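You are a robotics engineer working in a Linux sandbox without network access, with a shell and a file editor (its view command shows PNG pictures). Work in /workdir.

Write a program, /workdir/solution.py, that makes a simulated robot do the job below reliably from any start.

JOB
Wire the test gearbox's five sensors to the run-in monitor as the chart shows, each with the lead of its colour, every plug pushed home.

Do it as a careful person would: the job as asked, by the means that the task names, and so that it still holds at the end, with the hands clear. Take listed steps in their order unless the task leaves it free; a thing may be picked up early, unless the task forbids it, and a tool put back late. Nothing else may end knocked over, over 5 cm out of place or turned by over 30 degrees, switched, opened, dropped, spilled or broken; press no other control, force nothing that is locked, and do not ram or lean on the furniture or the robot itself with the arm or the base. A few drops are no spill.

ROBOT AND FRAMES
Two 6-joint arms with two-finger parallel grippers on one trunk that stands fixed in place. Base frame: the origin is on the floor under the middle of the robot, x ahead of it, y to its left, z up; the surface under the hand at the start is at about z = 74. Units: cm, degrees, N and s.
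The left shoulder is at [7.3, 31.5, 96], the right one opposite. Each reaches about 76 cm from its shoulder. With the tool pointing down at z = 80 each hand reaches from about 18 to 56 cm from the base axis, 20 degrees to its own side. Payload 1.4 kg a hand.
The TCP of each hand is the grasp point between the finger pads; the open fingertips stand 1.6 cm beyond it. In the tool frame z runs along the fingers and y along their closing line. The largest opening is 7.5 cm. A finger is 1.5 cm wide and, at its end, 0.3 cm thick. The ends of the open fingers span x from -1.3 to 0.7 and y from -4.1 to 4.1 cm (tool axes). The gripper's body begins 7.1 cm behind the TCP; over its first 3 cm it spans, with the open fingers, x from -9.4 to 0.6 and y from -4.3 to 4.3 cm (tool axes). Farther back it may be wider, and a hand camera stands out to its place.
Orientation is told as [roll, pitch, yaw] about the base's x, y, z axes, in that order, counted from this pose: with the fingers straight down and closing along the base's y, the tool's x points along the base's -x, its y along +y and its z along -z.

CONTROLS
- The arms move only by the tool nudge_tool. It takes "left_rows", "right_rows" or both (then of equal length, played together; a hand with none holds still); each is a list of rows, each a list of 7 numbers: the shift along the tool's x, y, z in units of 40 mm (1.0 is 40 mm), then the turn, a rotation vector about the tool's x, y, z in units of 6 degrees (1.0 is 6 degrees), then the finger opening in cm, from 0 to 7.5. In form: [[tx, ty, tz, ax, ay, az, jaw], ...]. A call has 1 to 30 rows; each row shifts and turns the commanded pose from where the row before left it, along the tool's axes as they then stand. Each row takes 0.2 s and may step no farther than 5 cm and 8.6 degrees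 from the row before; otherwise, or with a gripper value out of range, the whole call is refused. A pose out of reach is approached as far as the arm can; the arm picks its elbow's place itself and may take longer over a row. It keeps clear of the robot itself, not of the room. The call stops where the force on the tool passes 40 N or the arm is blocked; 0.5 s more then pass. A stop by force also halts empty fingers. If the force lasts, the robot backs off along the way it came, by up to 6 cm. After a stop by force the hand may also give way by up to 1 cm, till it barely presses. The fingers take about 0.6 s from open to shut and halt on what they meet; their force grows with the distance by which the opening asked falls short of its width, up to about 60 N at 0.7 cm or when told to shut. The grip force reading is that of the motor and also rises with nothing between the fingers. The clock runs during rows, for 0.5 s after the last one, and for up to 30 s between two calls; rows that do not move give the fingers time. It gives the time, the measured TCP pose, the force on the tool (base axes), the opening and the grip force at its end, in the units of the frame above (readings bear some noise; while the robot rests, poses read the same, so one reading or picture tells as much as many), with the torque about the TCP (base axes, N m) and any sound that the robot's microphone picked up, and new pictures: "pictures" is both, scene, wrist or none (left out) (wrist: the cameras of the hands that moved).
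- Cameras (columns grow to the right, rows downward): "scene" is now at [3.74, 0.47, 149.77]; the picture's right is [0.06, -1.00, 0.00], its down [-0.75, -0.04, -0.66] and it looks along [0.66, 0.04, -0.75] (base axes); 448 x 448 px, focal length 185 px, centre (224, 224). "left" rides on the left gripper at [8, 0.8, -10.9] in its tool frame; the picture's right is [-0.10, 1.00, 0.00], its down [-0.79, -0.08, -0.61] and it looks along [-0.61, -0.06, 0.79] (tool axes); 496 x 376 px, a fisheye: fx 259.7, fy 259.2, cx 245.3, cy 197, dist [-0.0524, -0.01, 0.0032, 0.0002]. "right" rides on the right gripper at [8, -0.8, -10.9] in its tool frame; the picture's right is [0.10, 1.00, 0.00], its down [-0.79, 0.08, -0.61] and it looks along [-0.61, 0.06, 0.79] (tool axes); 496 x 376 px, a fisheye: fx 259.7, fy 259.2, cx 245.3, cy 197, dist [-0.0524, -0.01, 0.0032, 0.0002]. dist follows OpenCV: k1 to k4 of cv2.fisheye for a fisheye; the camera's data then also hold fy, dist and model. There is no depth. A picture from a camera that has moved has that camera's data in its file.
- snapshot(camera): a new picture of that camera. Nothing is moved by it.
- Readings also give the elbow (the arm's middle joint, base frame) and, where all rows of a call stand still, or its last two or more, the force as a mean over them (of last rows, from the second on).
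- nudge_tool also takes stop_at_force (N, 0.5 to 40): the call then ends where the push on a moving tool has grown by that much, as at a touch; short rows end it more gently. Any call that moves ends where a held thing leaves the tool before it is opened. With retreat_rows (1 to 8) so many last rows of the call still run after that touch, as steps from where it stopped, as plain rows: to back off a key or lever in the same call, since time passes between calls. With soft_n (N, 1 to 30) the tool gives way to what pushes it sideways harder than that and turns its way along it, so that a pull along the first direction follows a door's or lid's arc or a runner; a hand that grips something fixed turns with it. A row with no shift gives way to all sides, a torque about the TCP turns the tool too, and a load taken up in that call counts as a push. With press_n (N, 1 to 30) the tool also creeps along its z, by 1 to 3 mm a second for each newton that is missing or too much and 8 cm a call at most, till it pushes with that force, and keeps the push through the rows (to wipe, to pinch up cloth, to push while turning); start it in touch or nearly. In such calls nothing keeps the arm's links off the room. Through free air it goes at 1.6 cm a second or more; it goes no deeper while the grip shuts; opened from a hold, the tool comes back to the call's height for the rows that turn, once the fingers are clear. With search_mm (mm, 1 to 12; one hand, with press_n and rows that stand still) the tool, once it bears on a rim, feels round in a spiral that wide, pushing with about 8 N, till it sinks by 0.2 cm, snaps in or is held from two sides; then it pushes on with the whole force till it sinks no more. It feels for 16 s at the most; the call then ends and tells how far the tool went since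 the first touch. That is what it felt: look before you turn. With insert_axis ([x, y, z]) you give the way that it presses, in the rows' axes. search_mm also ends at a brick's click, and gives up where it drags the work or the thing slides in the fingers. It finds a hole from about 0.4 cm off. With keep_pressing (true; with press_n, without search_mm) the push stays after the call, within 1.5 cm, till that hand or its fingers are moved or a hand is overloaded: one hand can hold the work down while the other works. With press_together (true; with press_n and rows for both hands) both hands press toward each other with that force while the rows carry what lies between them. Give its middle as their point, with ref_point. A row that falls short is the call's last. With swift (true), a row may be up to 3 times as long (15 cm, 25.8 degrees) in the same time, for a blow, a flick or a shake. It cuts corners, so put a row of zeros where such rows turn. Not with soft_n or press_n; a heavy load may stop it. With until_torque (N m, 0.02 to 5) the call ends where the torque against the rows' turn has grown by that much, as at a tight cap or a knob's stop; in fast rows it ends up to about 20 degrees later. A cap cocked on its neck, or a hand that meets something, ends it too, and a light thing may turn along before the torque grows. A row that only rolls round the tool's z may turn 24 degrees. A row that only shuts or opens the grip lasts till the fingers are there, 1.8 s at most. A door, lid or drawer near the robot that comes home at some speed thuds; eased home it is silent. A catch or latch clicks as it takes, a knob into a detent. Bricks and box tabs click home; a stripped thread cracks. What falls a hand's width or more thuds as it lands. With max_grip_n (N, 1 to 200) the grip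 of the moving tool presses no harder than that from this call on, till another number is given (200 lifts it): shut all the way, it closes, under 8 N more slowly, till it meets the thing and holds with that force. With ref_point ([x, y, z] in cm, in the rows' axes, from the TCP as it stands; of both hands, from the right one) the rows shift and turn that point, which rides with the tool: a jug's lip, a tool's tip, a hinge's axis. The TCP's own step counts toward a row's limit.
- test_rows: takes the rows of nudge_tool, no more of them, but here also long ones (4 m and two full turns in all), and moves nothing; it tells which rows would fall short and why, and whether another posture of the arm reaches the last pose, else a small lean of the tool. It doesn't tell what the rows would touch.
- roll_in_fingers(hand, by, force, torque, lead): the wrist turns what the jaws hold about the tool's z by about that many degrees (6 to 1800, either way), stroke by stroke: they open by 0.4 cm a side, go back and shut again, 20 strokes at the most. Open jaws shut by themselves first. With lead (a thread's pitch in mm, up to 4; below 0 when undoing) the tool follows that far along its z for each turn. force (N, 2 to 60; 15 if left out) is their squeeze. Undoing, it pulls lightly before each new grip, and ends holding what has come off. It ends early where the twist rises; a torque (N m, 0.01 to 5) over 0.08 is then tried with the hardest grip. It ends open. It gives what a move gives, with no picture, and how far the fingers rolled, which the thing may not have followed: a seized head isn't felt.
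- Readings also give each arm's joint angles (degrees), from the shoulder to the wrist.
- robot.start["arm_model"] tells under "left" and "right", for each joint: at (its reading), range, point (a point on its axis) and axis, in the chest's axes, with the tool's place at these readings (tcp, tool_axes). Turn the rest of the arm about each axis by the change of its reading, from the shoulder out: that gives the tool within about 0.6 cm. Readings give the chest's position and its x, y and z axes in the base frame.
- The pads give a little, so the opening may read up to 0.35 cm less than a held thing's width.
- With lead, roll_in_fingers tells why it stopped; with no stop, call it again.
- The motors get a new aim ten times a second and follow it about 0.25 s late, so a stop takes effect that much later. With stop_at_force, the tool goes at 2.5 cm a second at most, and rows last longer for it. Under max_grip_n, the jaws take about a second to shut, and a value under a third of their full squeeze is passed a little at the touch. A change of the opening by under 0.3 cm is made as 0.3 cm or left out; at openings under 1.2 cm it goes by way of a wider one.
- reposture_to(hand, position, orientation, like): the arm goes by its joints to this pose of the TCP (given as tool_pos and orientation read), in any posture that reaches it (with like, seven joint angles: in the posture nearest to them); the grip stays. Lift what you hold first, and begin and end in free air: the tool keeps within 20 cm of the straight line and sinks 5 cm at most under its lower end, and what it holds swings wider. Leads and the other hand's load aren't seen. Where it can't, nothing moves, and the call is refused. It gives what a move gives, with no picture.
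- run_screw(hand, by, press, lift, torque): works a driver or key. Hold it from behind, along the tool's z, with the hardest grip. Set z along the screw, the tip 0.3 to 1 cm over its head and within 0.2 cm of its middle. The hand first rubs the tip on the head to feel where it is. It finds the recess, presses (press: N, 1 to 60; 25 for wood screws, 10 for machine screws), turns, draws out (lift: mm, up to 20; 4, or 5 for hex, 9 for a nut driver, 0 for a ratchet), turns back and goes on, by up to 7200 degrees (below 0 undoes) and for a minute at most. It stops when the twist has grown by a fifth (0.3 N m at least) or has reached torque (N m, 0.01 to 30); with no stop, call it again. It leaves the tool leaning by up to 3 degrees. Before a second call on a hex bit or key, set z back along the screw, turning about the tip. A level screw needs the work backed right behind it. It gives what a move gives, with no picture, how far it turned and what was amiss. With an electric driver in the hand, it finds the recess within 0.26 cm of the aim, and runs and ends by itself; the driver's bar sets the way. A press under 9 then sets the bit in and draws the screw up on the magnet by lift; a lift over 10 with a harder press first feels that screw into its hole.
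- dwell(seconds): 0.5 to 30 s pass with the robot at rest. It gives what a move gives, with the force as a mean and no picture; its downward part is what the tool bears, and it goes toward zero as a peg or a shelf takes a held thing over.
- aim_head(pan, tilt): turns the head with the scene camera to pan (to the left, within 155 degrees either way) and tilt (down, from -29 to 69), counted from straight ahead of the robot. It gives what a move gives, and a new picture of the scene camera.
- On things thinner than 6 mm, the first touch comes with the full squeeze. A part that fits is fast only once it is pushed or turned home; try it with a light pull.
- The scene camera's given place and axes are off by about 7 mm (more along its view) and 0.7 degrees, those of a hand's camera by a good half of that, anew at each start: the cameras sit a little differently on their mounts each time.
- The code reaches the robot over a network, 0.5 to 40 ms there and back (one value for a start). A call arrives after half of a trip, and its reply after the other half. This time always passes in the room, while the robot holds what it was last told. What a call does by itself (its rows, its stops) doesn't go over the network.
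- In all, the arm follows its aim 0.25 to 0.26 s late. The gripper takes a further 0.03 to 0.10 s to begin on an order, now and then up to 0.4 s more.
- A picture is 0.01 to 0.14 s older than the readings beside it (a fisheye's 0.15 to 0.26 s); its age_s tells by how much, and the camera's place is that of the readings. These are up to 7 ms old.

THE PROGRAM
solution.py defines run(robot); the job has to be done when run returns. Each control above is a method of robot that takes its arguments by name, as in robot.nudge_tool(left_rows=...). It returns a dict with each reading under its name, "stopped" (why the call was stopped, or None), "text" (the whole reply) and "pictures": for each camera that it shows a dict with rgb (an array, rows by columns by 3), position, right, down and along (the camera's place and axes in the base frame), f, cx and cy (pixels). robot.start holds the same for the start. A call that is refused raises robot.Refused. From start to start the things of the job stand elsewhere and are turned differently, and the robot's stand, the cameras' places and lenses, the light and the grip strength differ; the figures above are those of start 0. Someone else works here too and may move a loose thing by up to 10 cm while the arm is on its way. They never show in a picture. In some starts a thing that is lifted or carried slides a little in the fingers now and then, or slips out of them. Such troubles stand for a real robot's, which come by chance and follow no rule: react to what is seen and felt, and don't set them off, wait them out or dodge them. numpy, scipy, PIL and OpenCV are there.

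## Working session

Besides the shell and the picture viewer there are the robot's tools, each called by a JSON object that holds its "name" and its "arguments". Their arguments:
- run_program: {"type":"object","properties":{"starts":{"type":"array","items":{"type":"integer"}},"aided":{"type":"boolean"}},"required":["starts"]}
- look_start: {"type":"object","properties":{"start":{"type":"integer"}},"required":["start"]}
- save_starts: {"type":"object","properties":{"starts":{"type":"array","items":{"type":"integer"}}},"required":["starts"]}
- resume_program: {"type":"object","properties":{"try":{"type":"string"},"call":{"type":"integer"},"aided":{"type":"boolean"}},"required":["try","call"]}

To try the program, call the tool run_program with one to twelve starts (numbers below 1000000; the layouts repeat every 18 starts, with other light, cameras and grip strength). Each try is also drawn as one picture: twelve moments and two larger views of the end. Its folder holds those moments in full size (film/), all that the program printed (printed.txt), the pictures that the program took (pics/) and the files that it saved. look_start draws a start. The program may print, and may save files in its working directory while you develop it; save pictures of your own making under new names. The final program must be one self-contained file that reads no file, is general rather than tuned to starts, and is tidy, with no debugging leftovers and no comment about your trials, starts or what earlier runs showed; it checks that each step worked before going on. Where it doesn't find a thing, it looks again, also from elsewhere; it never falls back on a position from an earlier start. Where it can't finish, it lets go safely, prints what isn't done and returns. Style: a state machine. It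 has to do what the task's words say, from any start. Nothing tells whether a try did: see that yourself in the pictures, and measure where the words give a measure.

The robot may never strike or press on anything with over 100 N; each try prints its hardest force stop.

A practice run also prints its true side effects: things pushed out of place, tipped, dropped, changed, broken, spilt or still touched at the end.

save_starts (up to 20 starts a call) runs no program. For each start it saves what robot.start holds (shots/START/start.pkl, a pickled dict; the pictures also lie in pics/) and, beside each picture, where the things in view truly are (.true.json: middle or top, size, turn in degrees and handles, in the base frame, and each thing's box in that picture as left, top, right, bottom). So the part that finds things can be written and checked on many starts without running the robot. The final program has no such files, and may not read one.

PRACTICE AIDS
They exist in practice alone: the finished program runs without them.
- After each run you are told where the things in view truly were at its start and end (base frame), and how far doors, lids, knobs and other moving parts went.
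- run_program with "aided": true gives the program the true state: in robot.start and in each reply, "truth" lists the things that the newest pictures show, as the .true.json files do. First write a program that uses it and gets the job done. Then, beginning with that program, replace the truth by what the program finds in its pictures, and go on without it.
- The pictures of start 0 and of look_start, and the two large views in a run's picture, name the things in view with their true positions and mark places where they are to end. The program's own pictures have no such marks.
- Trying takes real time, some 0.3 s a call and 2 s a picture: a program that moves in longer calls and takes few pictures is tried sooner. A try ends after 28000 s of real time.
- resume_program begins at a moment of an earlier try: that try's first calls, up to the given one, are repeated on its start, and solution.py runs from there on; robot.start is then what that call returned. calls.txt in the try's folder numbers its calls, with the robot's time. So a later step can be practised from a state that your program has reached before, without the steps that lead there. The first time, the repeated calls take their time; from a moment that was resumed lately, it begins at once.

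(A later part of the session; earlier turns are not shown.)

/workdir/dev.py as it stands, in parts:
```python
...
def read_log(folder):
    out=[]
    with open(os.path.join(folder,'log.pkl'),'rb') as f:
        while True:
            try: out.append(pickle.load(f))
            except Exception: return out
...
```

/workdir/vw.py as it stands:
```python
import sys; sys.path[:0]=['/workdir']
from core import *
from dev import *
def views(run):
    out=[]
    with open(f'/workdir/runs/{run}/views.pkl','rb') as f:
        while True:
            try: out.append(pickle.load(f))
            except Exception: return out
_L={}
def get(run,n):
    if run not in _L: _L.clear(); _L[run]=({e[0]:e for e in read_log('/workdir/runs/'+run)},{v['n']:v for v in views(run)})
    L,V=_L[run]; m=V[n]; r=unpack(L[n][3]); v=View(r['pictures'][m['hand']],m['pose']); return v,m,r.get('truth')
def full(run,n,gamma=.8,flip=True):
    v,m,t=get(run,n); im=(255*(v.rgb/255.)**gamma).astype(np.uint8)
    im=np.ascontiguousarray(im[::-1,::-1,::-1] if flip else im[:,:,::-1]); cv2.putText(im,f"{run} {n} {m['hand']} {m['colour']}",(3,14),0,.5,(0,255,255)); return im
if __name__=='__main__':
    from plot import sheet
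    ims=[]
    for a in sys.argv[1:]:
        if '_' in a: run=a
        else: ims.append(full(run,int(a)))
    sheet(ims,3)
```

```bash
cd /workdir && cat cl.py | head -20; python cl.py 046_start39 151-166 | cut -c1-260; python - <<'E'
import sys; sys.path[:0]=['/workdir']
from dev import *
for n,name,kw,r in read_log('runs/046_start39'):
    if isinstance(r,dict) and r.get('truth') and 100<n<300:
        g=[(t['name'],t['centre']) for t in r['truth'] if t['name'].startswith('green')]
        if g: print(n,g)
E
```

```text
import sys; sys.path[:0]=['/workdir']
from dev import *
run=sys.argv[1]; L={e[0]:e for e in read_log('/workdir/runs/'+run)}
for a in sys.argv[2:]:
    lo,hi=(a.split('-')*2)[:2]
    for n in range(int(lo),int(hi)+1):
        _,name,kw,r=L[n]
        if name=='snapshot': continue
        if isinstance(r,str): print(n,name,r); continue
        h='left' if 'left_rows' in kw or kw.get('hand')=='left' else 'right' if 'right_rows' in kw or kw.get('hand')=='right' else h
        rows=kw.get(h+'_rows',[])
        print(n,name,h,len(rows),'rows',r[h+'_tool_pos'],r[h+'_orientation'],'F',r[h+'_contact_force'],'w',r[h+'_gripper_width'],'g',r[h+'_grasp_force'],r.get('heard') or '',(r['stopped'] or '')[:60], np.round(r[h+'_joint angles']))
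151 nudge_tool left 2 rows [48.59, 46.93, 76.34] [0.6, -46.7, 118.1] F [-5.2, 0.3, 1.3] w 1.36 g 57.6   [-11.  67.   0.  56.  75. 134. 115.]
152 nudge_tool left 24 rows [46.71, 49.27, 109.4] [1.8, -53.4, 24.7] F [3.7, 0.0, 2.4] w 1.36 g 57.1   [-25.   4.   0.  89.  34.  92.   0.]
153 nudge_tool left 12 rows [48.81, 53.26, 142.81] [178.7, -66.7, -149.0] F [-2.7, -1.8, -4.3] w 1.36 g 56.8   [-28.   6.   0.  61.  -0.  92.  -1.]
154 nudge_tool left 28 rows [41.98, 3.31, 143.05] [-177.5, -66.3, 142.0] F [-1.7, 0.8, -2.0] w 1.36 g 56.9   [37. -3.  0. 70. -1. 92.  0.]
155 dwell left 0 rows [41.87, 3.26, 143.26] [-177.5, -66.0, 141.8] F [-1.8, 1.3, -2.7] w 1.36 g 56.8   [37. -3.  0. 70. -1. 92.  0.]
156 nudge_tool left 17 rows [43.23, 27.91, 109.23] [2.0, -53.6, -4.2] F [-0.1, -0.6, 1.0] w 1.36 g 57.2   [  4. -13.   0. 105.  35.  92.  -0.]
157 nudge_tool left 14 rows [51.72, 53.29, 134.77] [-173.7, -81.4, -159.2] F [-0.1, 0.0, 0.4] w 1.36 g 56.9  stopped in row 14 (left hand): the arm was blocked; the comm [-27.   8.   0.  64.  10.  90.   1.]
158 reposture_to left 0 rows [52.14, 53.48, 132.96] [-170.9, -84.5, -162.1] F [0.0, 0.7, 0.7] w 1.36 g 56.8   [-27.   8.   0.  64.  12.  90.   1.]
159 nudge_tool left 12 rows [48.47, 52.84, 109.24] [2.5, -53.4, 27.6] F [-0.4, -0.4, 0.1] w 1.36 g 56.5   [-27.  11.   0.  81.  35.  93.   0.]
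160 nudge_tool left 13 rows [48.6, 53.46, 142.79] [179.0, -66.4, -149.1] F [-1.8, -1.0, -4.8] w 1.36 g 57.0   [-28.   6.   0.  62.  -1.  92.  -1.]
161 nudge_tool left 18 rows [42.74, 22.95, 142.68] [-177.9, -66.5, 168.6] F [1.5, 1.0, 2.0] w 1.36 g 56.6   [ 12. -17.   0.  82.   2.  93.  -0.]
162 dwell left 0 rows [42.75, 22.88, 142.58] [-177.9, -66.7, 168.7] F [1.5, 0.3, 1.2] w 1.36 g 56.3   [ 12. -18.   0.  82.   2.  93.  -0.]
163 nudge_tool left 18 rows [37.68, -3.13, 116.16] [1.9, -64.1, -47.2] F [-0.5, 2.5, -2.5] w 1.36 g 57.5   [47.  1.  0. 84. 31. 92. -0.]
164 nudge_tool left 17 rows [36.97, -15.76, 77.06] [-0.3, -42.7, -90.1] F [0.0, -0.7, 1.1] w 1.36 g 57.1   [ 50.  54.   0.  82.   9.  64. -31.]
165 nudge_tool left 2 rows [36.8, -15.84, 77.07] [-0.7, -43.0, -90.2] F [-0.3, 0.0, 0.3] w 3.97 g 0.0   [ 50.  54.   0.  82.   9.  64. -31.]
166 nudge_tool left 7 rows [37.03, -15.96, 83.36] [0.1, -43.6, -91.0] F [-0.3, 0.1, -2.0] w 3.97 g 0.1   [ 50.  47.   0.  80.  18.  63. -32.]
101 [('green lead', [64.4, 36.9, 74.4]), ('green plug', [46.4, 36.9, 74.8]), ('green plug', [47.0, 32.2, 74.7])]
102 [('green lead', [64.4, 36.9, 74.4]), ('green plug', [46.4, 36.9, 74.8]), ('green plug', [47.0, 32.2, 74.7])]
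103 [('green lead', [64.4, 36.9, 74.4]), ('green plug', [46.4, 36.9, 74.8]), ('green plug', [47.0, 32.2, 74.7])]
104 [('green lead', [64.4, 36.9, 74.4]), ('green plug', [46.4, 36.9, 74.8]), ('green plug', [47.0, 32.2, 74.7])]
105 [('green lead', [64.4, 36.9, 74.4]), ('green plug', [46.4, 36.9, 74.8]), ('green plug', [47.0, 32.2, 74.7])]
106 [('green lead', [64.4, 36.9, 74.4]), ('green plug', [46.4, 36.9, 74.8]), ('green plug', [47.0, 32.2, 74.7])]
107 [('green lead', [64.4, 36.9, 74.4]), ('green plug', [46.4, 36.9, 74.8]), ('green plug', [47.0, 32.2, 74.7])]
108 [('green lead', [64.4, 36.9, 74.4]), ('green plug', [46.4, 36.9, 74.8]), ('green plug', [47.0, 32.2, 74.7])]
109 [('green lead', [64.4, 36.9, 74.4]), ('green plug', [46.4, 36.9, 74.8]), ('green plug', [47.0, 32.2, 74.7])]
110 [('green lead', [64.4, 36.9, 74.4]), ('green plug', [46.4, 36.9, 74.8]), ('green plug', [47.0, 32.2, 74.7])]
111 [('green lead', [64.4, 36.9, 74.4]), ('green plug', [46.4, 36.9, 74.8]), ('green plug', [47.0, 32.2, 74.7])]
112 [('green lead', [64.4, 36.9, 74.4]), ('green plug', [46.4, 36.9, 74.8]), ('green plug', [47.0, 32.2, 74.7])]
113 [('green lead', [64.4, 36.9, 74.4]), ('green plug', [46.4, 36.9, 74.8]), ('green plug', [47.0, 32.2, 74.7])]
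114 [('green lead', [64.4, 36.9, 74.4]), ('green plug', [46.4, 36.9, 74.8]), ('green plug', [47.0, 32.2, 74.7])]
115 [('green lead', [64.4, 36.9, 74.4]), ('green plug', [46.4, 36.9, 74.8]), ('green plug', [47.0, 32.2, 74.7])]
116 [('green lead', [64.4, 36.9, 74.4]), ('green plug', [46.4, 36.9, 74.8]), ('green plug', [47.0, 32.2, 74.7])]
117 [('green lead', [64.4, 36.9, 74.4]), ('green plug', [46.4, 36.9, 74.8]), ('green plug', [47.0, 32.2, 74.7])]
118 [('green lead', [64.4, 36.9, 74.4]), ('green plug', [46.4, 36.9, 74.8]), ('green plug', [47.0, 32.2, 74.7])]
119 [('green lead', [64.4, 36.9, 74.4]), ('green plug', [46.4, 36.9, 74.8]), ('green plug', [47.0, 32.2, 74.7])]
120 [('green lead', [64.4, 36.9, 74.4]), ('green plug', [46.4, 36.9, 74.8]), ('green plug', [47.0, 32.2, 74.7])]
121 [('green lead', [64.4, 36.9, 74.4]), ('green plug', [46.4, 36.9, 74.8]), ('green plug', [47.0, 32.2, 74.7])]
122 [('green lead', [64.4, 36.9, 74.4]), ('green plug', [46.4, 36.9, 74.8]), ('green plug', [47.0, 32.2, 74.7])]
123 [('green lead', [64.4, 36.9, 74.4]), ('green plug', [46.4, 36.9, 74.8]), ('green plug', [47.0, 32.2, 74.7])]
124 [('green lead', [64.4, 36.9, 74.4]), ('green plug', [46.4, 36.9, 74.8]), ('green plug', [47.0, 32.2, 74.7])]
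125 [('green lead', [64.4, 36.9, 74.4]), ('green plug', [46.4, 36.9, 74.8]), ('green plug', [47.0, 32.2, 74.7])]
126 [('green lead', [64.4, 36.9, 74.4]), ('green plug', [46.4, 36.9, 74.8]), ('green plug', [47.0, 32.2, 74.7])]
127 [('green lead', [64.4, 36.9, 74.4]), ('green plug', [46.4, 36.9, 74.8]), ('green plug', [47.0, 32.2, 74.7])]
128 [('green lead', [64.4, 36.9, 74.4]), ('green plug', [46.4, 36.9, 74.8]), ('green plug', [47.0, 32.2, 74.7])]
129 [('green lead', [64.4, 36.9, 74.4]), ('green plug', [46.4, 36.9, 74.8]), ('green plug', [47.0, 32.2, 74.7])]
130 [('green lead', [64.4, 36.9, 74.4]), ('green plug', [46.4, 36.9, 74.8]), ('green plug', [47.0, 32.2, 74.7])]
131 [('green lead', [64.4, 36.9, 74.4]), ('green plug', [46.4, 36.9, 74.8]), ('green plug', [47.0, 32.2, 74.7])]
132 [('green lead', [64.4, 36.9, 74.4]), ('green plug', [46.4, 36.9, 74.8]), ('green plug', [47.0, 32.2, 74.7])]
133 [('green lead', [64.4, 36.9, 74.4]), ('green plug', [46.4, 36.9, 74.8]), ('green plug', [47.0, 32.2, 74.7])]
134 [('green lead', [64.4, 36.9, 74.4]), ('green plug', [46.4, 36.9, 74.8]), ('green plug', [47.0, 32.2, 74.7])]
135 [('green lead', [64.4, 36.9, 74.4]), ('green plug', [46.4, 36.9, 74.8]), ('green plug', [47.0, 32.2, 74.7])]
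136 [('green lead', [64.4, 36.9, 74.4]), ('green plug', [46.4, 36.9, 74.8]), ('green plug', [47.0, 32.2, 74.7])]
137 [('green lead', [64.4, 36.9, 74.4]), ('green plug', [46.4, 36.9, 74.8]), ('green plug', [47.0, 32.2, 74.7])]
138 [('green lead', [64.4, 36.9, 74.4]), ('green plug', [46.4, 36.9, 74.8]), ('green plug', [47.0, 32.2, 74.7])]
139 [('green lead', [64.4, 36.9, 74.4]), ('green plug', [46.4, 36.9, 74.8]), ('green plug', [47.0, 32.2, 74.7])]
140 [('green lead', [64.4, 36.9, 74.4]), ('green plug', [46.4, 36.9, 74.8]), ('green plug', [47.0, 32.2, 74.7])]
141 [('green lead', [64.4, 36.9, 74.4]), ('green plug', [46.4, 36.9, 74.8]), ('green plug', [47.0, 32.2, 74.7])]
142 [('green lead', [64.4, 36.9, 74.4]), ('green plug', [46.4, 36.9, 74.8]), ('green plug', [47.0, 32.2, 74.7])]
143 [('green lead', [64.4, 36.9, 74.4]), ('green plug', [46.4, 36.9, 74.8]), ('green plug', [47.0, 32.2, 74.7])]
144 [('green lead', [64.4, 36.9, 74.4]), ('green plug', [46.4, 36.9, 74.8]), ('green plug', [47.0, 32.2, 74.7])]
145 [('green lead', [64.4, 36.9, 74.4]), ('green plug', [46.4, 36.9, 74.8]), ('green plug', [47.0, 32.2, 74.7])]
146 [('green lead', [64.4, 36.9, 74.4]), ('green plug', [46.4, 36.9, 74.8]), ('green plug', [47.0, 32.2, 74.7])]
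147 [('green lead', [64.4, 36.9, 74.4]), ('green plug', [46.4, 36.9, 74.8]), ('green plug', [47.0, 32.2, 74.7])]
148 [('green lead', [64.4, 36.9, 74.4]), ('green plug', [46.4, 36.9, 74.8]), ('green plug', [47.0, 32.2, 74.7])]
149 [('green lead', [64.4, 36.9, 74.4]), ('green plug', [46.4, 36.9, 74.8]), ('green plug', [47.0, 32.2, 74.7])]
150 [('green lead', [64.4, 36.9, 74.4]), ('green plug', [46.4, 36.9, 74.8]), ('green plug', [47.0, 32.2, 74.7])]
151 [('green lead', [64.4, 36.9, 74.4]), ('green plug', [46.4, 36.9, 74.8]), ('green plug', [47.0, 32.2, 74.7])]
152 [('green lead', [53.7, 48.0, 76.4]), ('green plug', [39.9, 40.8, 75.9]), ('green plug', [47.0, 31.8, 74.7])]
153 [('green lead', [53.4, 46.7, 78.2]), ('green plug', [42.1, 38.5, 75.0]), ('green plug', [49.6, 29.1, 74.8])]
154 [('green lead', [54.2, 47.8, 74.4]), ('green plug', [42.1, 38.5, 75.0]), ('green plug', [50.1, 28.9, 75.1])]
155 [('green lead', [54.2, 47.8, 74.4]), ('green plug', [42.1, 38.5, 75.0]), ('green plug', [50.1, 28.9, 75.1])]
156 [('green lead', [54.2, 47.8, 74.4]), ('green plug', [42.1, 38.5, 75.0]), ('green plug', [50.1, 28.9, 75.1])]
157 [('green lead', [54.2, 47.8, 74.4]), ('green plug', [42.1, 38.5, 75.0]), ('green plug', [50.1, 28.9, 75.1])]
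158 [('green lead', [54.6, 47.1, 74.4]), ('green plug', [41.7, 38.3, 75.0]), ('green plug', [50.0, 28.9, 75.1])]
159 [('green lead', [54.6, 47.1, 74.4]), ('green plug', [41.7, 38.3, 75.0]), ('green plug', [50.0, 28.9, 75.1])]
160 [('green lead', [54.6, 47.1, 74.4]), ('green plug', [41.7, 38.3, 75.0]), ('green plug', [50.0, 28.9, 75.1])]
161 [('green lead', [54.6, 47.1, 74.4]), ('green plug', [41.7, 38.3, 75.0]), ('green plug', [50.0, 28.9, 75.1])]
162 [('green lead', [54.6, 47.1, 74.4]), ('green plug', [41.7, 38.3, 75.0]), ('green plug', [50.0, 28.9, 75.1])]
163 [('green lead', [54.6, 47.1, 74.4]), ('green plug', [41.7, 38.3, 75.0]), ('green plug', [50.0, 28.9, 75.1])]
164 [('green lead', [54.6, 47.1, 74.4]), ('green plug', [41.7, 38.3, 75.0]), ('green plug', [50.0, 28.9, 75.1])]
165 [('green lead', [54.6, 47.1, 74.4]), ('green plug', [41.7, 38.3, 75.0]), ('green plug', [50.0, 28.9, 75.1])]
166 [('green lead', [54.6, 47.1, 74.4]), ('green plug', [41.7, 38.3, 75.0]), ('green plug', [50.0, 28.9, 75.1])]
167 [('green lead', [54.6, 47.1, 74.4]), ('green plug', [41.7, 38.3, 75.0]), ('green plug', [50.0, 28.9, 75.1])]
168 [('green lead', [54.6, 47.1, 74.4]), ('green plug', [41.7, 38.3, 75.0]), ('green plug', [50.0, 28.9, 75.1])]
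169 [('green lead', [54.6, 47.1, 74.4]), ('green plug', [41.7, 38.3, 75.0]), ('green plug', [50.0, 28.9, 75.1])]
170 [('green lead', [54.6, 47.1, 74.4]), ('green plug', [41.7, 38.3, 75.0]), ('green plug', [50.0, 28.9, 75.1])]
171 [('green lead', [54.6, 47.1, 74.4]), ('green plug', [41.7, 38.3, 75.0]), ('green plug', [50.0, 28.9, 75.1])]
172 [('green lead', [54.6, 47.1, 74.4]), ('green plug', [41.7, 38.3, 75.0]), ('green plug', [50.0, 28.9, 75.1])]
173 [('green lead', [54.6, 47.1, 74.4]), ('green plug', [41.7, 38.3, 75.0]), ('green plug', [50.0, 28.9, 75.1])]
174 [('green lead', [54.6, 47.1, 74.4]), ('green plug', [41.7, 38.3, 75.0]), ('green plug', [50.0, 28.9, 75.1])]
175 [('green lead', [54.6, 47.1, 74.4]), ('green plug', [41.7, 38.3, 75.0]), ('green plug', [50.0, 28.9, 75.1])]
176 [('green lead', [54.6, 47.1, 74.4]), ('green plug', [41.7, 38.3, 75.0]), ('green plug', [50.0, 28.9, 75.1])]
177 [('green lead', [54.6, 47.1, 74.4]), ('green plug', [41.7, 38.3, 75.0]), ('green plug', [50.0, 28.9, 75.1])]
178 [('green lead', [54.6, 47.1, 74.4]), ('green plug', [41.7, 38.3, 75.0]), ('green plug', [50.0, 28.9, 75.1])]
179 [('green lead', [54.6, 47.1, 74.4]), ('green plug', [41.7, 38.3, 75.0]), ('green plug', [50.0, 28.9, 75.1])]
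180 [('green lead', [54.6, 47.1, 74.4]), ('green plug', [41.7, 38.3, 75.0]), ('green plug', [50.0, 28.9, 75.1])]
181 [('green lead', [54.6, 47.1, 74.4]), ('green plug', [41.7, 38.3, 75.0]), ('green plug', [50.0, 28.9, 75.1])]
182 [('green lead', [54.6, 47.1, 74.4]), ('green plug', [41.7, 38.3, 75.0]), ('green plug', [50.0, 28.9, 75.1])]
183 [('green lead', [54.6, 47.1, 74.4]), ('green plug', [41.7, 38.3, 75.0]), ('green plug', [50.0, 28.9, 75.1])]
184 [('green lead', [54.6, 47.1, 74.4]), ('green plug', [41.7, 38.3, 75.0]), ('green plug', [50.0, 28.9, 75.1])]
185 [('green lead', [54.6, 47.1, 74.4]), ('green plug', [41.7, 38.3, 75.0]), ('green plug', [50.0, 28.9, 75.1])]
186 [('green lead', [54.6, 47.1, 74.4]), ('green plug', [41.7, 38.3, 75.0]), ('green plug', [50.0, 28.9, 75.1])]
187 [('green lead', [54.6, 47.1, 74.4]), ('green plug', [41.7, 38.3, 75.0]), ('green plug', [50.0, 28.9, 75.1])]
188 [('green lead', [54.6, 47.1, 74.4]), ('green plug', [41.7, 38.3, 75.0]), ('green plug', [50.0, 28.9, 75.1])]
189 [('green lead', [54.6, 47.1, 74.4]), ('green plug', [41.7, 38.3, 75.0]), ('green plug', [50.0, 28.9, 75.1])]
190 [('green lead', [54.6, 47.1, 74.4]), ('green plug', [41.7, 38.3, 75.0]), ('green plug', [50.0, 28.9, 75.1])]
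191 [('green lead', [54.6, 47.1, 74.4]), ('green plug', [41.7, 38.3, 75.0]), ('green plug', [50.0, 28.9, 75.1])]
192 [('green lead', [54.6, 47.1, 74.4]), ('green plug', [41.7, 38.3, 75.0]), ('green plug', [50.0, 28.9, 75.1])]
193 [('green lead', [54.6, 47.1, 74.4]), ('green plug', [41.7, 38.3, 75.0]), ('green plug', [50.0, 28.9, 75.1])]
194 [('green lead', [54.6, 47.1, 74.4]), ('green plug', [41.7, 38.3, 75.0]), ('green plug', [50.0, 28.9, 75.1])]
195 [('green lead', [54.6, 47.1, 74.4]), ('green plug', [41.7, 38.3, 75.0]), ('green plug', [50.0, 28.9, 75.1])]
196 [('green lead', [54.6, 47.1, 74.4]), ('green plug', [41.7, 38.3, 75.0]), ('green plug', [50.0, 28.9, 75.1])]
197 [('green lead', [54.6, 47.1, 74.4]), ('green plug', [41.7, 38.3, 75.0]), ('green plug', [50.0, 28.9, 75.1])]
198 [('green lead', [54.6, 47.1, 74.4]), ('green plug', [41.7, 38.3, 75.0]), ('green plug', [50.0, 28.9, 75.1])]
199 [('green lead', [54.6, 47.1, 74.4]), ('green plug', [41.7, 38.3, 75.0]), ('green plug', [50.0, 28.9, 75.1])]
200 [('green lead', [54.6, 47.1, 74.4]), ('green plug', [41.7, 38.3, 75.0]), ('green plug', [50.0, 28.9, 75.1])]
201 [('green lead', [54.6, 47.1, 74.4]), ('green plug', [41.7, 38.3, 75.0]), ('green plug', [50.0, 28.9, 75.1])]
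202 [('green lead', [54.6, 47.1, 74.4]), ('green plug', [41.7, 38.3, 75.0]), ('green plug', [50.0, 28.9, 75.1])]
203 [('green lead', [54.6, 47.1, 74.4]), ('green plug', [41.7, 38.3, 75.0]), ('green plug', [50.0, 28.9, 75.1])]
204 [('green lead', [54.6, 47.1, 74.4]), ('green plug', [41.7, 38.3, 75.0]), ('green plug', [50.0, 28.9, 75.1])]
205 [('green lead', [54.6, 47.1, 74.4]), ('green plug', [41.7, 38.3, 75.0]), ('green plug', [50.0, 28.9, 75.1])]
206 [('green lead', [54.6, 47.1, 74.4]), ('green plug', [41.7, 38.3, 75.0]), ('green plug', [50.0, 28.9, 75.1])]
207 [('green lead', [54.6, 47.1, 74.4]), ('green plug', [41.7, 38.3, 75.0]), ('green plug', [50.0, 28.9, 75.1])]
208 [('green lead', [54.6, 47.1, 74.4]), ('green plug', [41.7, 38.3, 75.0]), ('green plug', [50.0, 28.9, 75.1])]
209 [('green lead', [54.6, 47.1, 74.4]), ('green plug', [41.7, 38.3, 75.0]), ('green plug', [50.0, 28.9, 75.1])]
210 [('green lead', [54.6, 47.1, 74.4]), ('green plug', [41.7, 38.3, 75.0]), ('green plug', [50.0, 28.9, 75.1])]
211 [('green lead', [54.6, 47.1, 74.4]), ('green plug', [41.7, 38.3, 75.0]), ('green plug', [50.0, 28.9, 75.1])]
212 [('green lead', [54.6, 47.1, 74.4]), ('green plug', [41.7, 38.3, 75.0]), ('green plug', [50.0, 28.9, 75.1])]
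213 [('green lead', [54.6, 47.1, 74.4]), ('green plug', [41.7, 38.3, 75.0]), ('green plug', [50.0, 28.9, 75.1])]
214 [('green lead', [54.6, 47.1, 74.4]), ('green plug', [41.7, 38.3, 75.0]), ('green plug', [50.0, 28.9, 75.1])]
215 [('green lead', [54.6, 47.1, 74.4]), ('green plug', [41.7, 38.3, 75.0]), ('green plug', [50.0, 28.9, 75.1])]
216 [('green lead', [54.6, 47.1, 74.4]), ('green plug', [41.7, 38.3, 75.0]), ('green plug', [50.0, 28.9, 75.1])]
217 [('green lead', [54.6, 47.1, 74.4]), ('green plug', [41.7, 38.3, 75.0]), ('green plug', [50.0, 28.9, 75.1])]
218 [('green lead', [54.6, 47.1, 74.4]), ('green plug', [41.7, 38.3, 75.0]), ('green plug', [50.0, 28.9, 75.1])]
219 [('green lead', [54.6, 47.1, 74.4]), ('green plug', [41.7, 38.3, 75.0]), ('green plug', [50.0, 28.9, 75.1])]
220 [('green lead', [54.6, 47.1, 74.4]), ('green plug', [41.7, 38.3, 75.0]), ('green plug', [50.0, 28.9, 75.1])]
221 [('green lead', [54.6, 47.1, 74.4]), ('green plug', [41.7, 38.3, 75.0]), ('green plug', [50.0, 28.9, 75.1])]
222 [('green lead', [54.6, 47.1, 74.4]), ('green plug', [41.7, 38.3, 75.0]), ('green plug', [50.0, 28.9, 75.1])]
223 [('green lead', [54.6, 47.1, 74.4]), ('green plug', [41.7, 38.3, 75.0]), ('green plug', [50.0, 28.9, 75.1])]
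224 [('green lead', [54.6, 47.1, 74.4]), ('green plug', [41.7, 38.3, 75.0]), ('green plug', [50.0, 28.9, 75.1])]
225 [('green lead', [54.6, 47.1, 74.4]), ('green plug', [41.7, 38.3, 75.0]), ('green plug', [50.0, 28.9, 75.1])]
226 [('green lead', [54.6, 47.1, 74.4]), ('green plug', [41.7, 38.3, 75.0]), ('green plug', [50.0, 28.9, 75.1])]
227 [('green lead', [54.6, 47.1, 74.4]), ('green plug', [41.7, 38.3, 75.0]), ('green plug', [50.0, 28.9, 75.1])]
228 [('green lead', [54.6, 47.1, 74.4]), ('green plug', [41.7, 38.3, 75.0]), ('green plug', [50.0, 28.9, 75.1])]
229 [('green lead', [54.6, 47.1, 74.4]), ('green plug', [41.7, 38.3, 75.0]), ('green plug', [50.0, 28.9, 75.1])]
230 [('green lead', [54.6, 47.1, 74.4]), ('green plug', [41.7, 38.3, 75.0]), ('green plug', [50.0, 28.9, 75.1])]
231 [('green lead', [54.6, 47.1, 74.4]), ('green plug', [41.7, 38.3, 75.0]), ('green plug', [50.0, 28.9, 75.1])]
232 [('green lead', [54.6, 47.1, 74.4]), ('green plug', [41.7, 38.3, 75.0]), ('green plug', [50.0, 28.9, 75.1])]
233 [('green lead', [54.6, 47.1, 74.4]), ('green plug', [41.7, 38.3, 75.0]), ('green plug', [50.0, 28.9, 75.1])]
234 [('green lead', [54.6, 47.1, 74.4]), ('green plug', [41.7, 38.3, 75.0]), ('green plug', [50.0, 28.9, 75.1])]
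235 [('green lead', [54.6, 47.1, 74.4]), ('green plug', [41.7, 38.3, 75.0]), ('green plug', [50.0, 28.9, 75.1])]
236 [('green lead', [54.6, 47.1, 74.4]), ('green plug', [41.7, 38.3, 75.0]), ('green plug', [50.0, 28.9, 75.1])]
237 [('green lead', [54.6, 47.1, 74.4]), ('green plug', [41.7, 38.3, 75.0]), ('green plug', [50.0, 28.9, 75.1])]
238 [('green lead', [54.6, 47.1, 74.4]), ('green plug', [41.7, 38.3, 75.0]), ('green plug', [50.0, 28.9, 75.1])]
239 [('green lead', [54.6, 47.1, 74.4]), ('green plug', [41.7, 38.3, 75.0]), ('green plug', [50.0, 28.9, 75.1])]
240 [('green lead', [54.6, 47.1, 74.4]), ('green plug', [41.7, 38.3, 75.0]), ('green plug', [50.0, 28.9, 75.1])]
241 [('green lead', [54.6, 47.1, 74.4]), ('green plug', [41.7, 38.3, 75.0]), ('green plug', [50.0, 28.9, 75.1])]
242 [('green lead', [54.6, 47.1, 74.4]), ('green plug', [41.7, 38.3, 75.0]), ('green plug', [50.0, 28.9, 75.1])]
243 [('green lead', [54.6, 47.1, 74.4]), ('green plug', [41.7, 38.3, 75.0]), ('green plug', [50.0, 28.9, 75.1])]
244 [('green lead', [54.6, 47.1, 74.4]), ('green plug', [41.7, 38.3, 75.0]), ('green plug', [50.0, 28.9, 75.1])]
245 [('green lead', [54.6, 47.1, 74.4]), ('green plug', [41.7, 38.3, 75.0]), ('green plug', [50.0, 28.9, 75.1])]
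246 [('green lead', [54.6, 47.1, 74.4]), ('green plug', [41.7, 38.3, 75.0]), ('green plug', [50.0, 28.9, 75.1])]
247 [('green lead', [54.6, 47.1, 74.4]), ('green plug', [41.7, 38.3, 75.0]), ('green plug', [50.0, 28.9, 75.1])]
248 [('green lead', [54.6, 47.1, 74.4]), ('green plug', [41.7, 38.3, 75.0]), ('green plug', [50.0, 28.9, 75.1])]
249 [('green lead', [54.6, 47.1, 74.4]), ('green plug', [41.7, 38.3, 75.0]), ('green plug', [50.0, 28.9, 75.1])]
250 [('green lead', [54.6, 47.1, 74.4]), ('green plug', [41.7, 38.3, 75.0]), ('green plug', [50.0, 28.9, 75.1])]
251 [('green lead', [54.6, 47.1, 74.4]), ('green plug', [41.7, 38.3, 75.0]), ('green plug', [50.0, 28.9, 75.1])]
252 [('green lead', [54.6, 47.1, 74.4]), ('green plug', [41.7, 38.3, 75.0]), ('green plug', [50.0, 28.9, 75.1])]
253 [('green lead', [54.6, 47.1, 74.4]), ('green plug', [41.7, 38.3, 75.0]), ('green plug', [50.0, 28.9, 75.1])]
254 [('green lead', [54.6, 47.1, 74.4]), ('green plug', [41.7, 38.3, 75.0]), ('green plug', [50.0, 28.9, 75.1])]
255 [('green lead', [54.6, 47.1, 74.4]), ('green plug', [41.7, 38.3, 75.0]), ('green plug', [50.0, 28.9, 75.1])]
256 [('green lead', [54.6, 47.1, 74.4]), ('green plug', [41.7, 38.3, 75.0]), ('green plug', [50.0, 28.9, 75.1])]
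257 [('green lead', [54.6, 47.1, 74.4]), ('green plug', [41.7, 38.3, 75.0]), ('green plug', [50.0, 28.9, 75.1])]
258 [('green lead', [54.6, 47.1, 74.4]), ('green plug', [41.7, 38.3, 75.0]), ('green plug', [50.0, 28.9, 75.1])]
259 [('green lead', [54.6, 47.1, 74.4]), ('green plug', [41.7, 38.3, 75.0]), ('green plug', [50.0, 28.9, 75.1])]
260 [('green lead', [54.6, 47.1, 74.4]), ('green plug', [41.7, 38.3, 75.0]), ('green plug', [50.0, 28.9, 75.1])]
261 [('green lead', [54.6, 47.1, 74.4]), ('green plug', [41.7, 38.3, 75.0]), ('green plug', [50.0, 28.9, 75.1])]
262 [('green lead', [54.6, 47.1, 74.4]), ('green plug', [41.7, 38.3, 75.0]), ('green plug', [50.0, 28.9, 75.1])]
263 [('green lead', [54.6, 47.1, 74.4]), ('green plug', [41.7, 38.3, 75.0]), ('green plug', [50.0, 28.9, 75.1])]
264 [('green lead', [54.6, 47.1, 74.4]), ('green plug', [41.7, 38.3, 75.0]), ('green plug', [50.0, 28.9, 75.1])]
265 [('green lead', [54.6, 47.1, 74.4]), ('green plug', [41.7, 38.3, 75.0]), ('green plug', [50.0, 28.9, 75.1])]
266 [('green lead', [54.6, 47.1, 74.4]), ('green plug', [41.7, 38.3, 75.0]), ('green plug', [50.0, 28.9, 75.1])]
267 [('green lead', [54.6, 47.1, 74.4]), ('green plug', [41.7, 38.3, 75.0]), ('green plug', [50.0, 28.9, 75.1])]
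268 [('green lead', [54.6, 47.1, 74.4]), ('green plug', [41.7, 38.3, 75.0]), ('green plug', [50.0, 28.9, 75.1])]
269 [('green lead', [54.6, 47.1, 74.4]), ('green plug', [41.7, 38.3, 75.0]), ('green plug', [50.0, 28.9, 75.1])]
270 [('green lead', [54.6, 47.1, 74.4]), ('green plug', [41.7, 38.3, 75.0]), ('green plug', [50.0, 28.9, 75.1])]
271 [('green lead', [54.6, 47.1, 74.4]), ('green plug', [41.7, 38.3, 75.0]), ('green plug', [50.0, 28.9, 75.1])]
272 [('green lead', [54.2, 46.6, 75.3]), ('green plug', [41.4, 37.2, 75.2]), ('green plug', [50.1, 28.9, 75.1])]
273 [('green lead', [54.5, 46.5, 74.5]), ('green plug', [40.8, 36.9, 75.0]), ('green plug', [49.9, 28.9, 75.1])]
274 [('green lead', [54.5, 46.5, 74.5]), ('green plug', [40.8, 36.9, 75.0]), ('green plug', [49.9, 28.9, 75.1])]
275 [('green lead', [54.5, 46.5, 74.5]), ('green plug', [40.8, 36.9, 75.0]), ('green plug', [49.9, 28.9, 75.1])]
276 [('green lead', [55.2, 46.2, 74.5]), ('green plug', [42.3, 37.0, 74.9]), ('green plug', [49.9, 28.9, 75.1])]
277 [('green lead', [55.2, 46.2, 74.5]), ('green plug', [42.3, 37.0, 74.9]), ('green plug', [49.9, 28.9, 75.1])]
278 [('green lead', [55.2, 46.2, 74.5]), ('green plug', [42.3, 37.0, 74.9]), ('green plug', [49.9, 28.9, 75.1])]
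279 [('green lead', [55.2, 46.2, 74.5]), ('green plug', [42.3, 37.0, 74.9]), ('green plug', [49.9, 28.9, 75.1])]
280 [('green lead', [55.2, 46.2, 74.5]), ('green plug', [42.3, 37.0, 74.9]), ('green plug', [49.9, 28.9, 75.1])]
281 [('green lead', [55.2, 46.2, 74.5]), ('green plug', [42.3, 37.0, 74.9]), ('green plug', [49.9, 28.9, 75.1])]
282 [('green lead', [55.2, 46.2, 74.5]), ('green plug', [42.4, 36.9, 74.8]), ('green plug', [49.9, 28.9, 75.1])]
283 [('green lead', [55.2, 46.2, 74.5]), ('green plug', [42.4, 36.9, 74.8]), ('green plug', [49.9, 28.9, 75.1])]
284 [('green lead', [55.1, 46.2, 74.5]), ('green plug', [42.4, 36.6, 74.7]), ('green plug', [48.9, 29.1, 74.7])]
285 [('green lead', [34.4, 42.5, 77.8]), ('green plug', [24.8, 35.0, 66.7]), ('green plug', [33.2, 29.6, 76.5])]
286 [('green lead', [16.7, 37.2, 1.7]), ('green plug', [34.2, 45.6, 0.7]), ('green plug', [10.5, 22.3, 0.7])]
287 [('green lead', [16.7, 37.2, 1.7]), ('green plug', [34.2, 45.6, 0.7]), ('green plug', [10.5, 22.3, 0.7])]
288 [('green lead', [16.7, 37.2, 1.7]), ('green plug', [34.2, 45.6, 0.7]), ('green plug', [10.5, 22.3, 0.7])]
289 [('green lead', [16.7, 37.2, 1.7]), ('green plug', [34.2, 45.6, 0.7]), ('green plug', [10.5, 22.3, 0.7])]
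290 [('green lead', [16.7, 37.2, 1.7]), ('green plug', [34.2, 45.6, 0.7]), ('green plug', [10.5, 22.3, 0.7])]
291 [('green lead', [16.7, 37.2, 1.7]), ('green plug', [34.2, 45.6, 0.7]), ('green plug', [10.5, 22.3, 0.7])]
292 [('green lead', [16.7, 37.2, 1.7]), ('green plug', [34.2, 45.6, 0.7]), ('green plug', [10.5, 22.3, 0.7])]
293 [('green lead', [16.7, 37.2, 1.7]), ('green plug', [34.2, 45.6, 0.7]), ('green plug', [10.5, 22.3, 0.7])]
294 [('green lead', [16.7, 37.2, 1.7]), ('green plug', [34.2, 45.6, 0.7]), ('green plug', [10.5, 22.3, 0.7])]
295 [('green lead', [16.7, 37.2, 1.7]), ('green plug', [34.2, 45.6, 0.7]), ('green plug', [10.5, 22.3, 0.7])]
296 [('green lead', [16.7, 37.2, 1.7]), ('green plug', [34.2, 45.6, 0.7]), ('green plug', [10.5, 22.3, 0.7])]
297 [('green lead', [16.7, 37.2, 1.7]), ('green plug', [34.2, 45.6, 0.7]), ('green plug', [10.5, 22.3, 0.7])]
298 [('green lead', [16.7, 37.2, 1.7]), ('green plug', [34.2, 45.6, 0.7]), ('green plug', [10.5, 22.3, 0.7])]
299 [('green lead', [16.7, 37.2, 1.7]), ('green plug', [34.2, 45.6, 0.7]), ('green plug', [10.5, 22.3, 0.7])]
```

View /workdir/runs/046_start39/film.png

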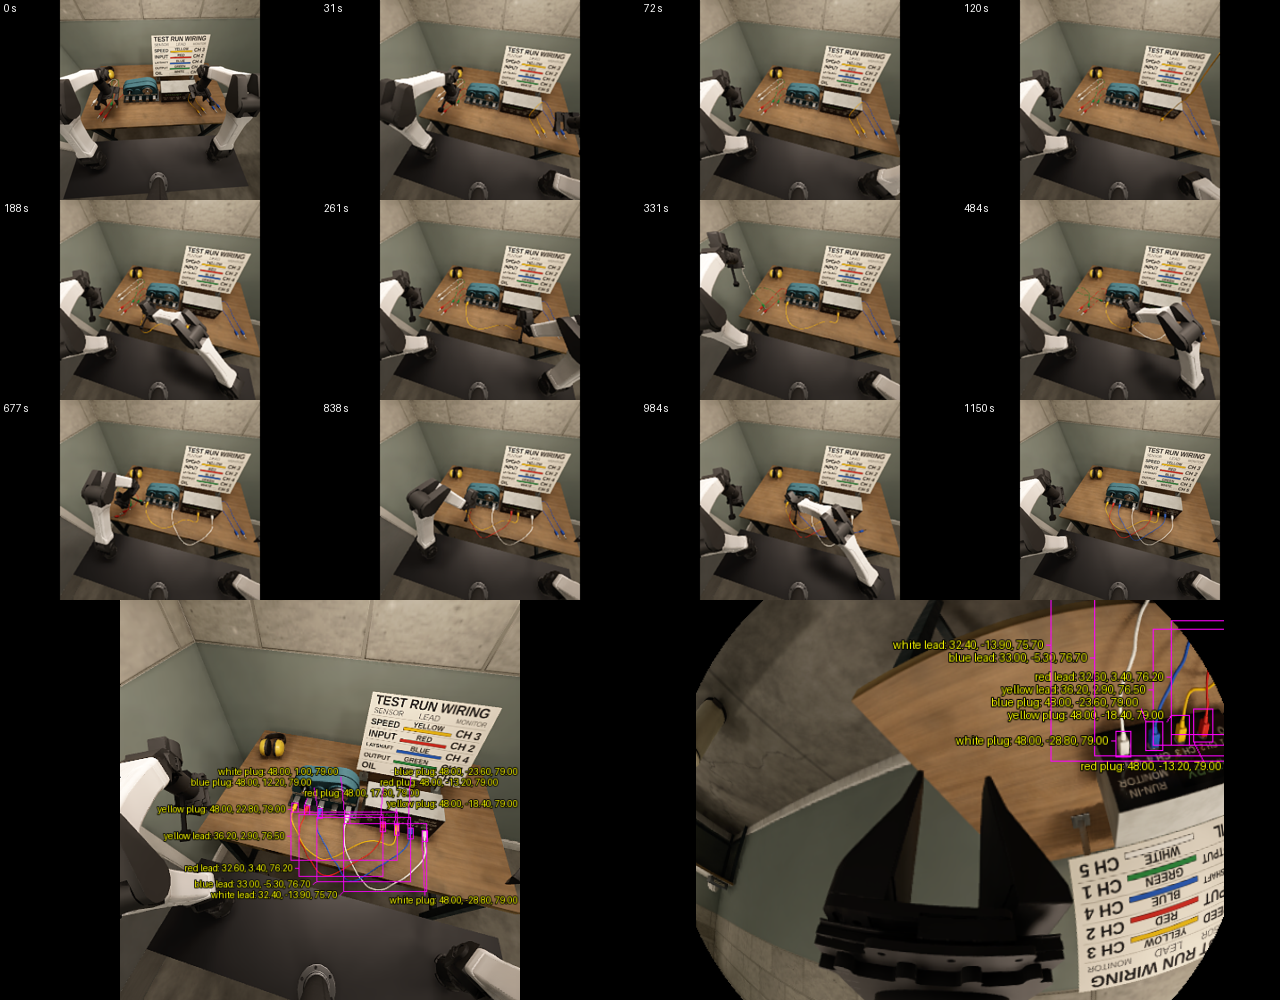

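```bash
cd /workdir && awk '$1>=258 && $1<=293' runs/046_start39/dev.txt | cut -c1-200; python cl.py 046_start39 283-289 | cut -c1-200; python vw.py 046_start39 143 149 261 264 275 278
```

```text
258 seat 9 [8,6] -0.05 0.96 0.96  T [48.0, 1.0, 79.0]/-180/90 [48.0, -28.8, 79.0]/3/90
258 lead red {red:0.68 blue:1.03 green:0.81}
262 survey -8.36 51.41 {red:[<37.9,39.6,74.75,154>,<40.1,44.3,74.75,159>]}
265 hover <39.6,43.9,74.75,158> 0.82 -42.00 True 45.00 left
265 above <39.4,44.3,74.47,157> 1.41 -1.14 0.99
268 low <39.5,44.3,74.50,157> 0.01 0.78  T [37.5, 44.7, 74.7]/-201/90 [35.3, 40.0, 74.7]/-206/90
269 gripping [-0.    0.05  0.12] [-2.5  1.3  0.9]
270 !! red, take_plug: the fingers shut to 2.87 cm, so not on the plug alone
275 survey -9.08 52.68 {red:[<37.9,39.6,74.75,145>]}
278 hover <37.1,39.7,74.75,139> 0.64 -36.00 True 45.00 left
278 above <37.0,39.8,74.66,139> 2.43 0.82 0.63
281 low <37.1,40.0,74.56,140> -0.33 0.73  T [30.2, 45.3, 74.7]/-246/90 [35.3, 40.8, 74.7]/-218/90
283 gripping [0.01 0.18 0.07] [-1.6  0.2  0.9]
284 gripped 1.39 True True
284 spot <39.2,37.7,74.75,83> 6 1.16
286 hung 0.29  T [44.7, 44.3, 82.4]/-127/11 [43.3, 46.2, 146.0]/24/162
288 over spot
289 laid  T [37.1, 35.2, 74.7]/-82/90 [40.5, 14.2, 116.6]/-24/113
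291 rehearsed -2.37 [ 0.53 -1.11]
283 nudge_tool left 3 rows [36.75, 39.19, 76.19] [1.3, -46.6, 108.2] F [-1.6, 0.2, 0.9] w 4.06 g 0.1   [ -1.  40.   0. 110.  48. 133. 115.]
284 nudge_tool left 2 rows [36.72, 39.17, 76.22] [1.5, -46.5, 108.1] F [-1.9, 0.5, 0.7] w 1.39 g 57.0   [ -1.  40.   0. 110.  49. 133. 115.]
285 nudge_tool left 27 rows [37.88, 41.52, 109.01] [1.6, -53.1, 19.0] F [1.8, -0.8, 1.9] w 1.36 g 56.8   [-19. -20.   0. 110.  37.  92.  -0.]
286 nudge_tool left 12 rows [42.72, 45.74, 142.96] [178.6, -66.3, -153.9] F [-1.1, -0.9, -3.1] w 1.36 g 56.9 thud, thud  [-22. -12.   0.  78.   1.  92.  -2.]
287 nudge_tool left 4 rows [42.09, 42.49, 143.55] [-176.7, -64.8, -162.8] F [0.0, 1.0, 2.2] w 1.36 g 56.9   [-18. -15.   0.  80.   0.  93.   0.]
288 dwell left 0 rows [42.15, 42.41, 143.45] [-176.5, -64.9, -163.1] F [0.5, 1.1, 1.7] w 1.36 g 56.9   [-18. -16.   0.  80.  -0.  93.   0.]
289 nudge_tool left 20 rows [38.53, 15.53, 116.05] [2.7, -64.2, -26.0] F [-0.1, 0.8, 1.3] w 1.36 g 56.8   [ 25. -21.   0. 102.  35.  92.  -0.]Traceback (most recent call last):
  File "/workdir/vw.py", line 22, in <module>
    else: ims.append(full(run,int(a)))
                     ~~~~^^^^^^^^^^^^
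  File "/workdir/vw.py", line 15, in full
    v,m,t=get(run,n); im=(255*(v.rgb/255.)**gamma).astype(np.uint8)
          ~~~^^^^^^^
  File "/workdir/vw.py", line 13, in get
    L,V=_L[run]; m=V[n]; r=unpack(L[n][3]); v=View(r['pictures'][m['hand']],m['pose']); return v,m,r.get('truth')
                   ~^^^
KeyError: 261
```

View /workdir/v/m.png

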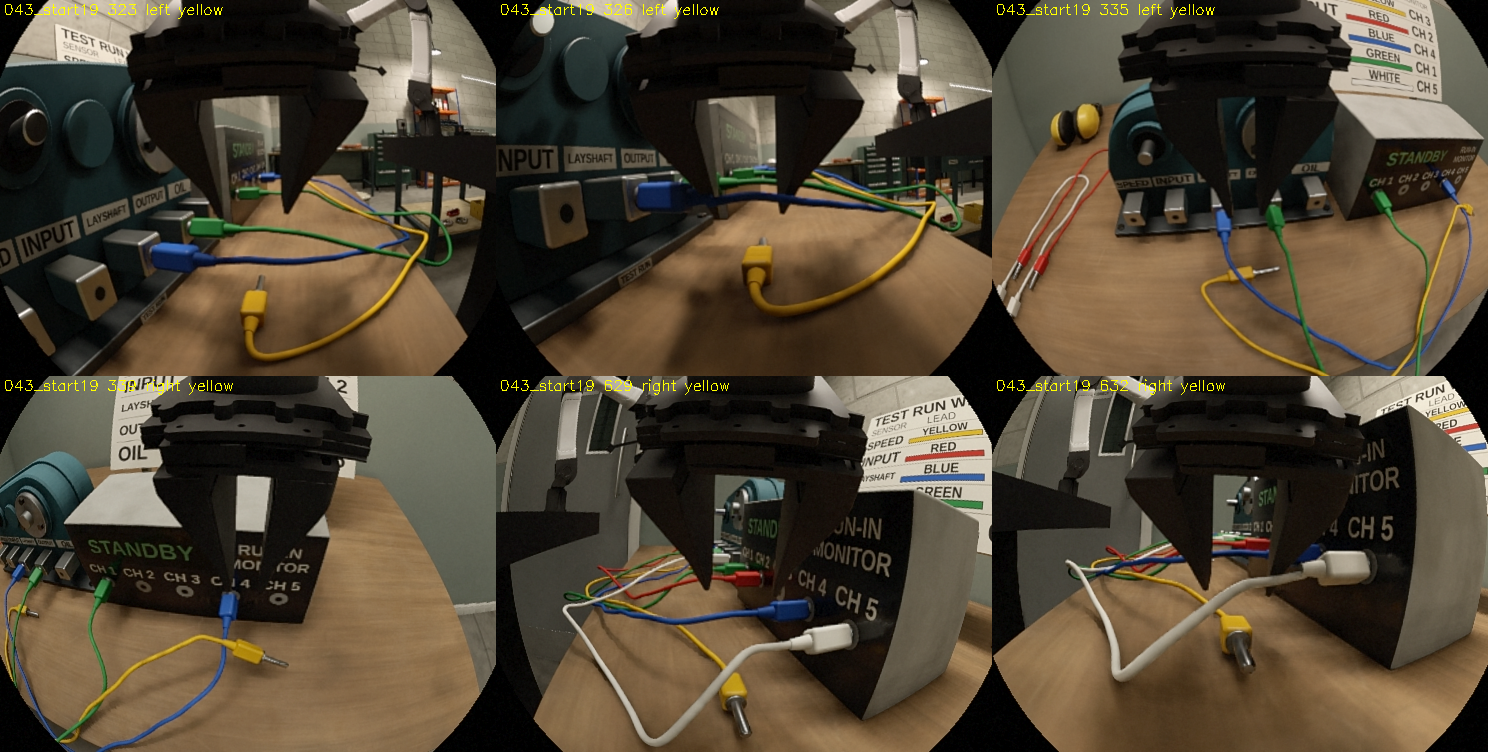

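```bash
cd /workdir && python vw.py 046_start39 143 149 262 265 275 281
```

```text
(no output)
```

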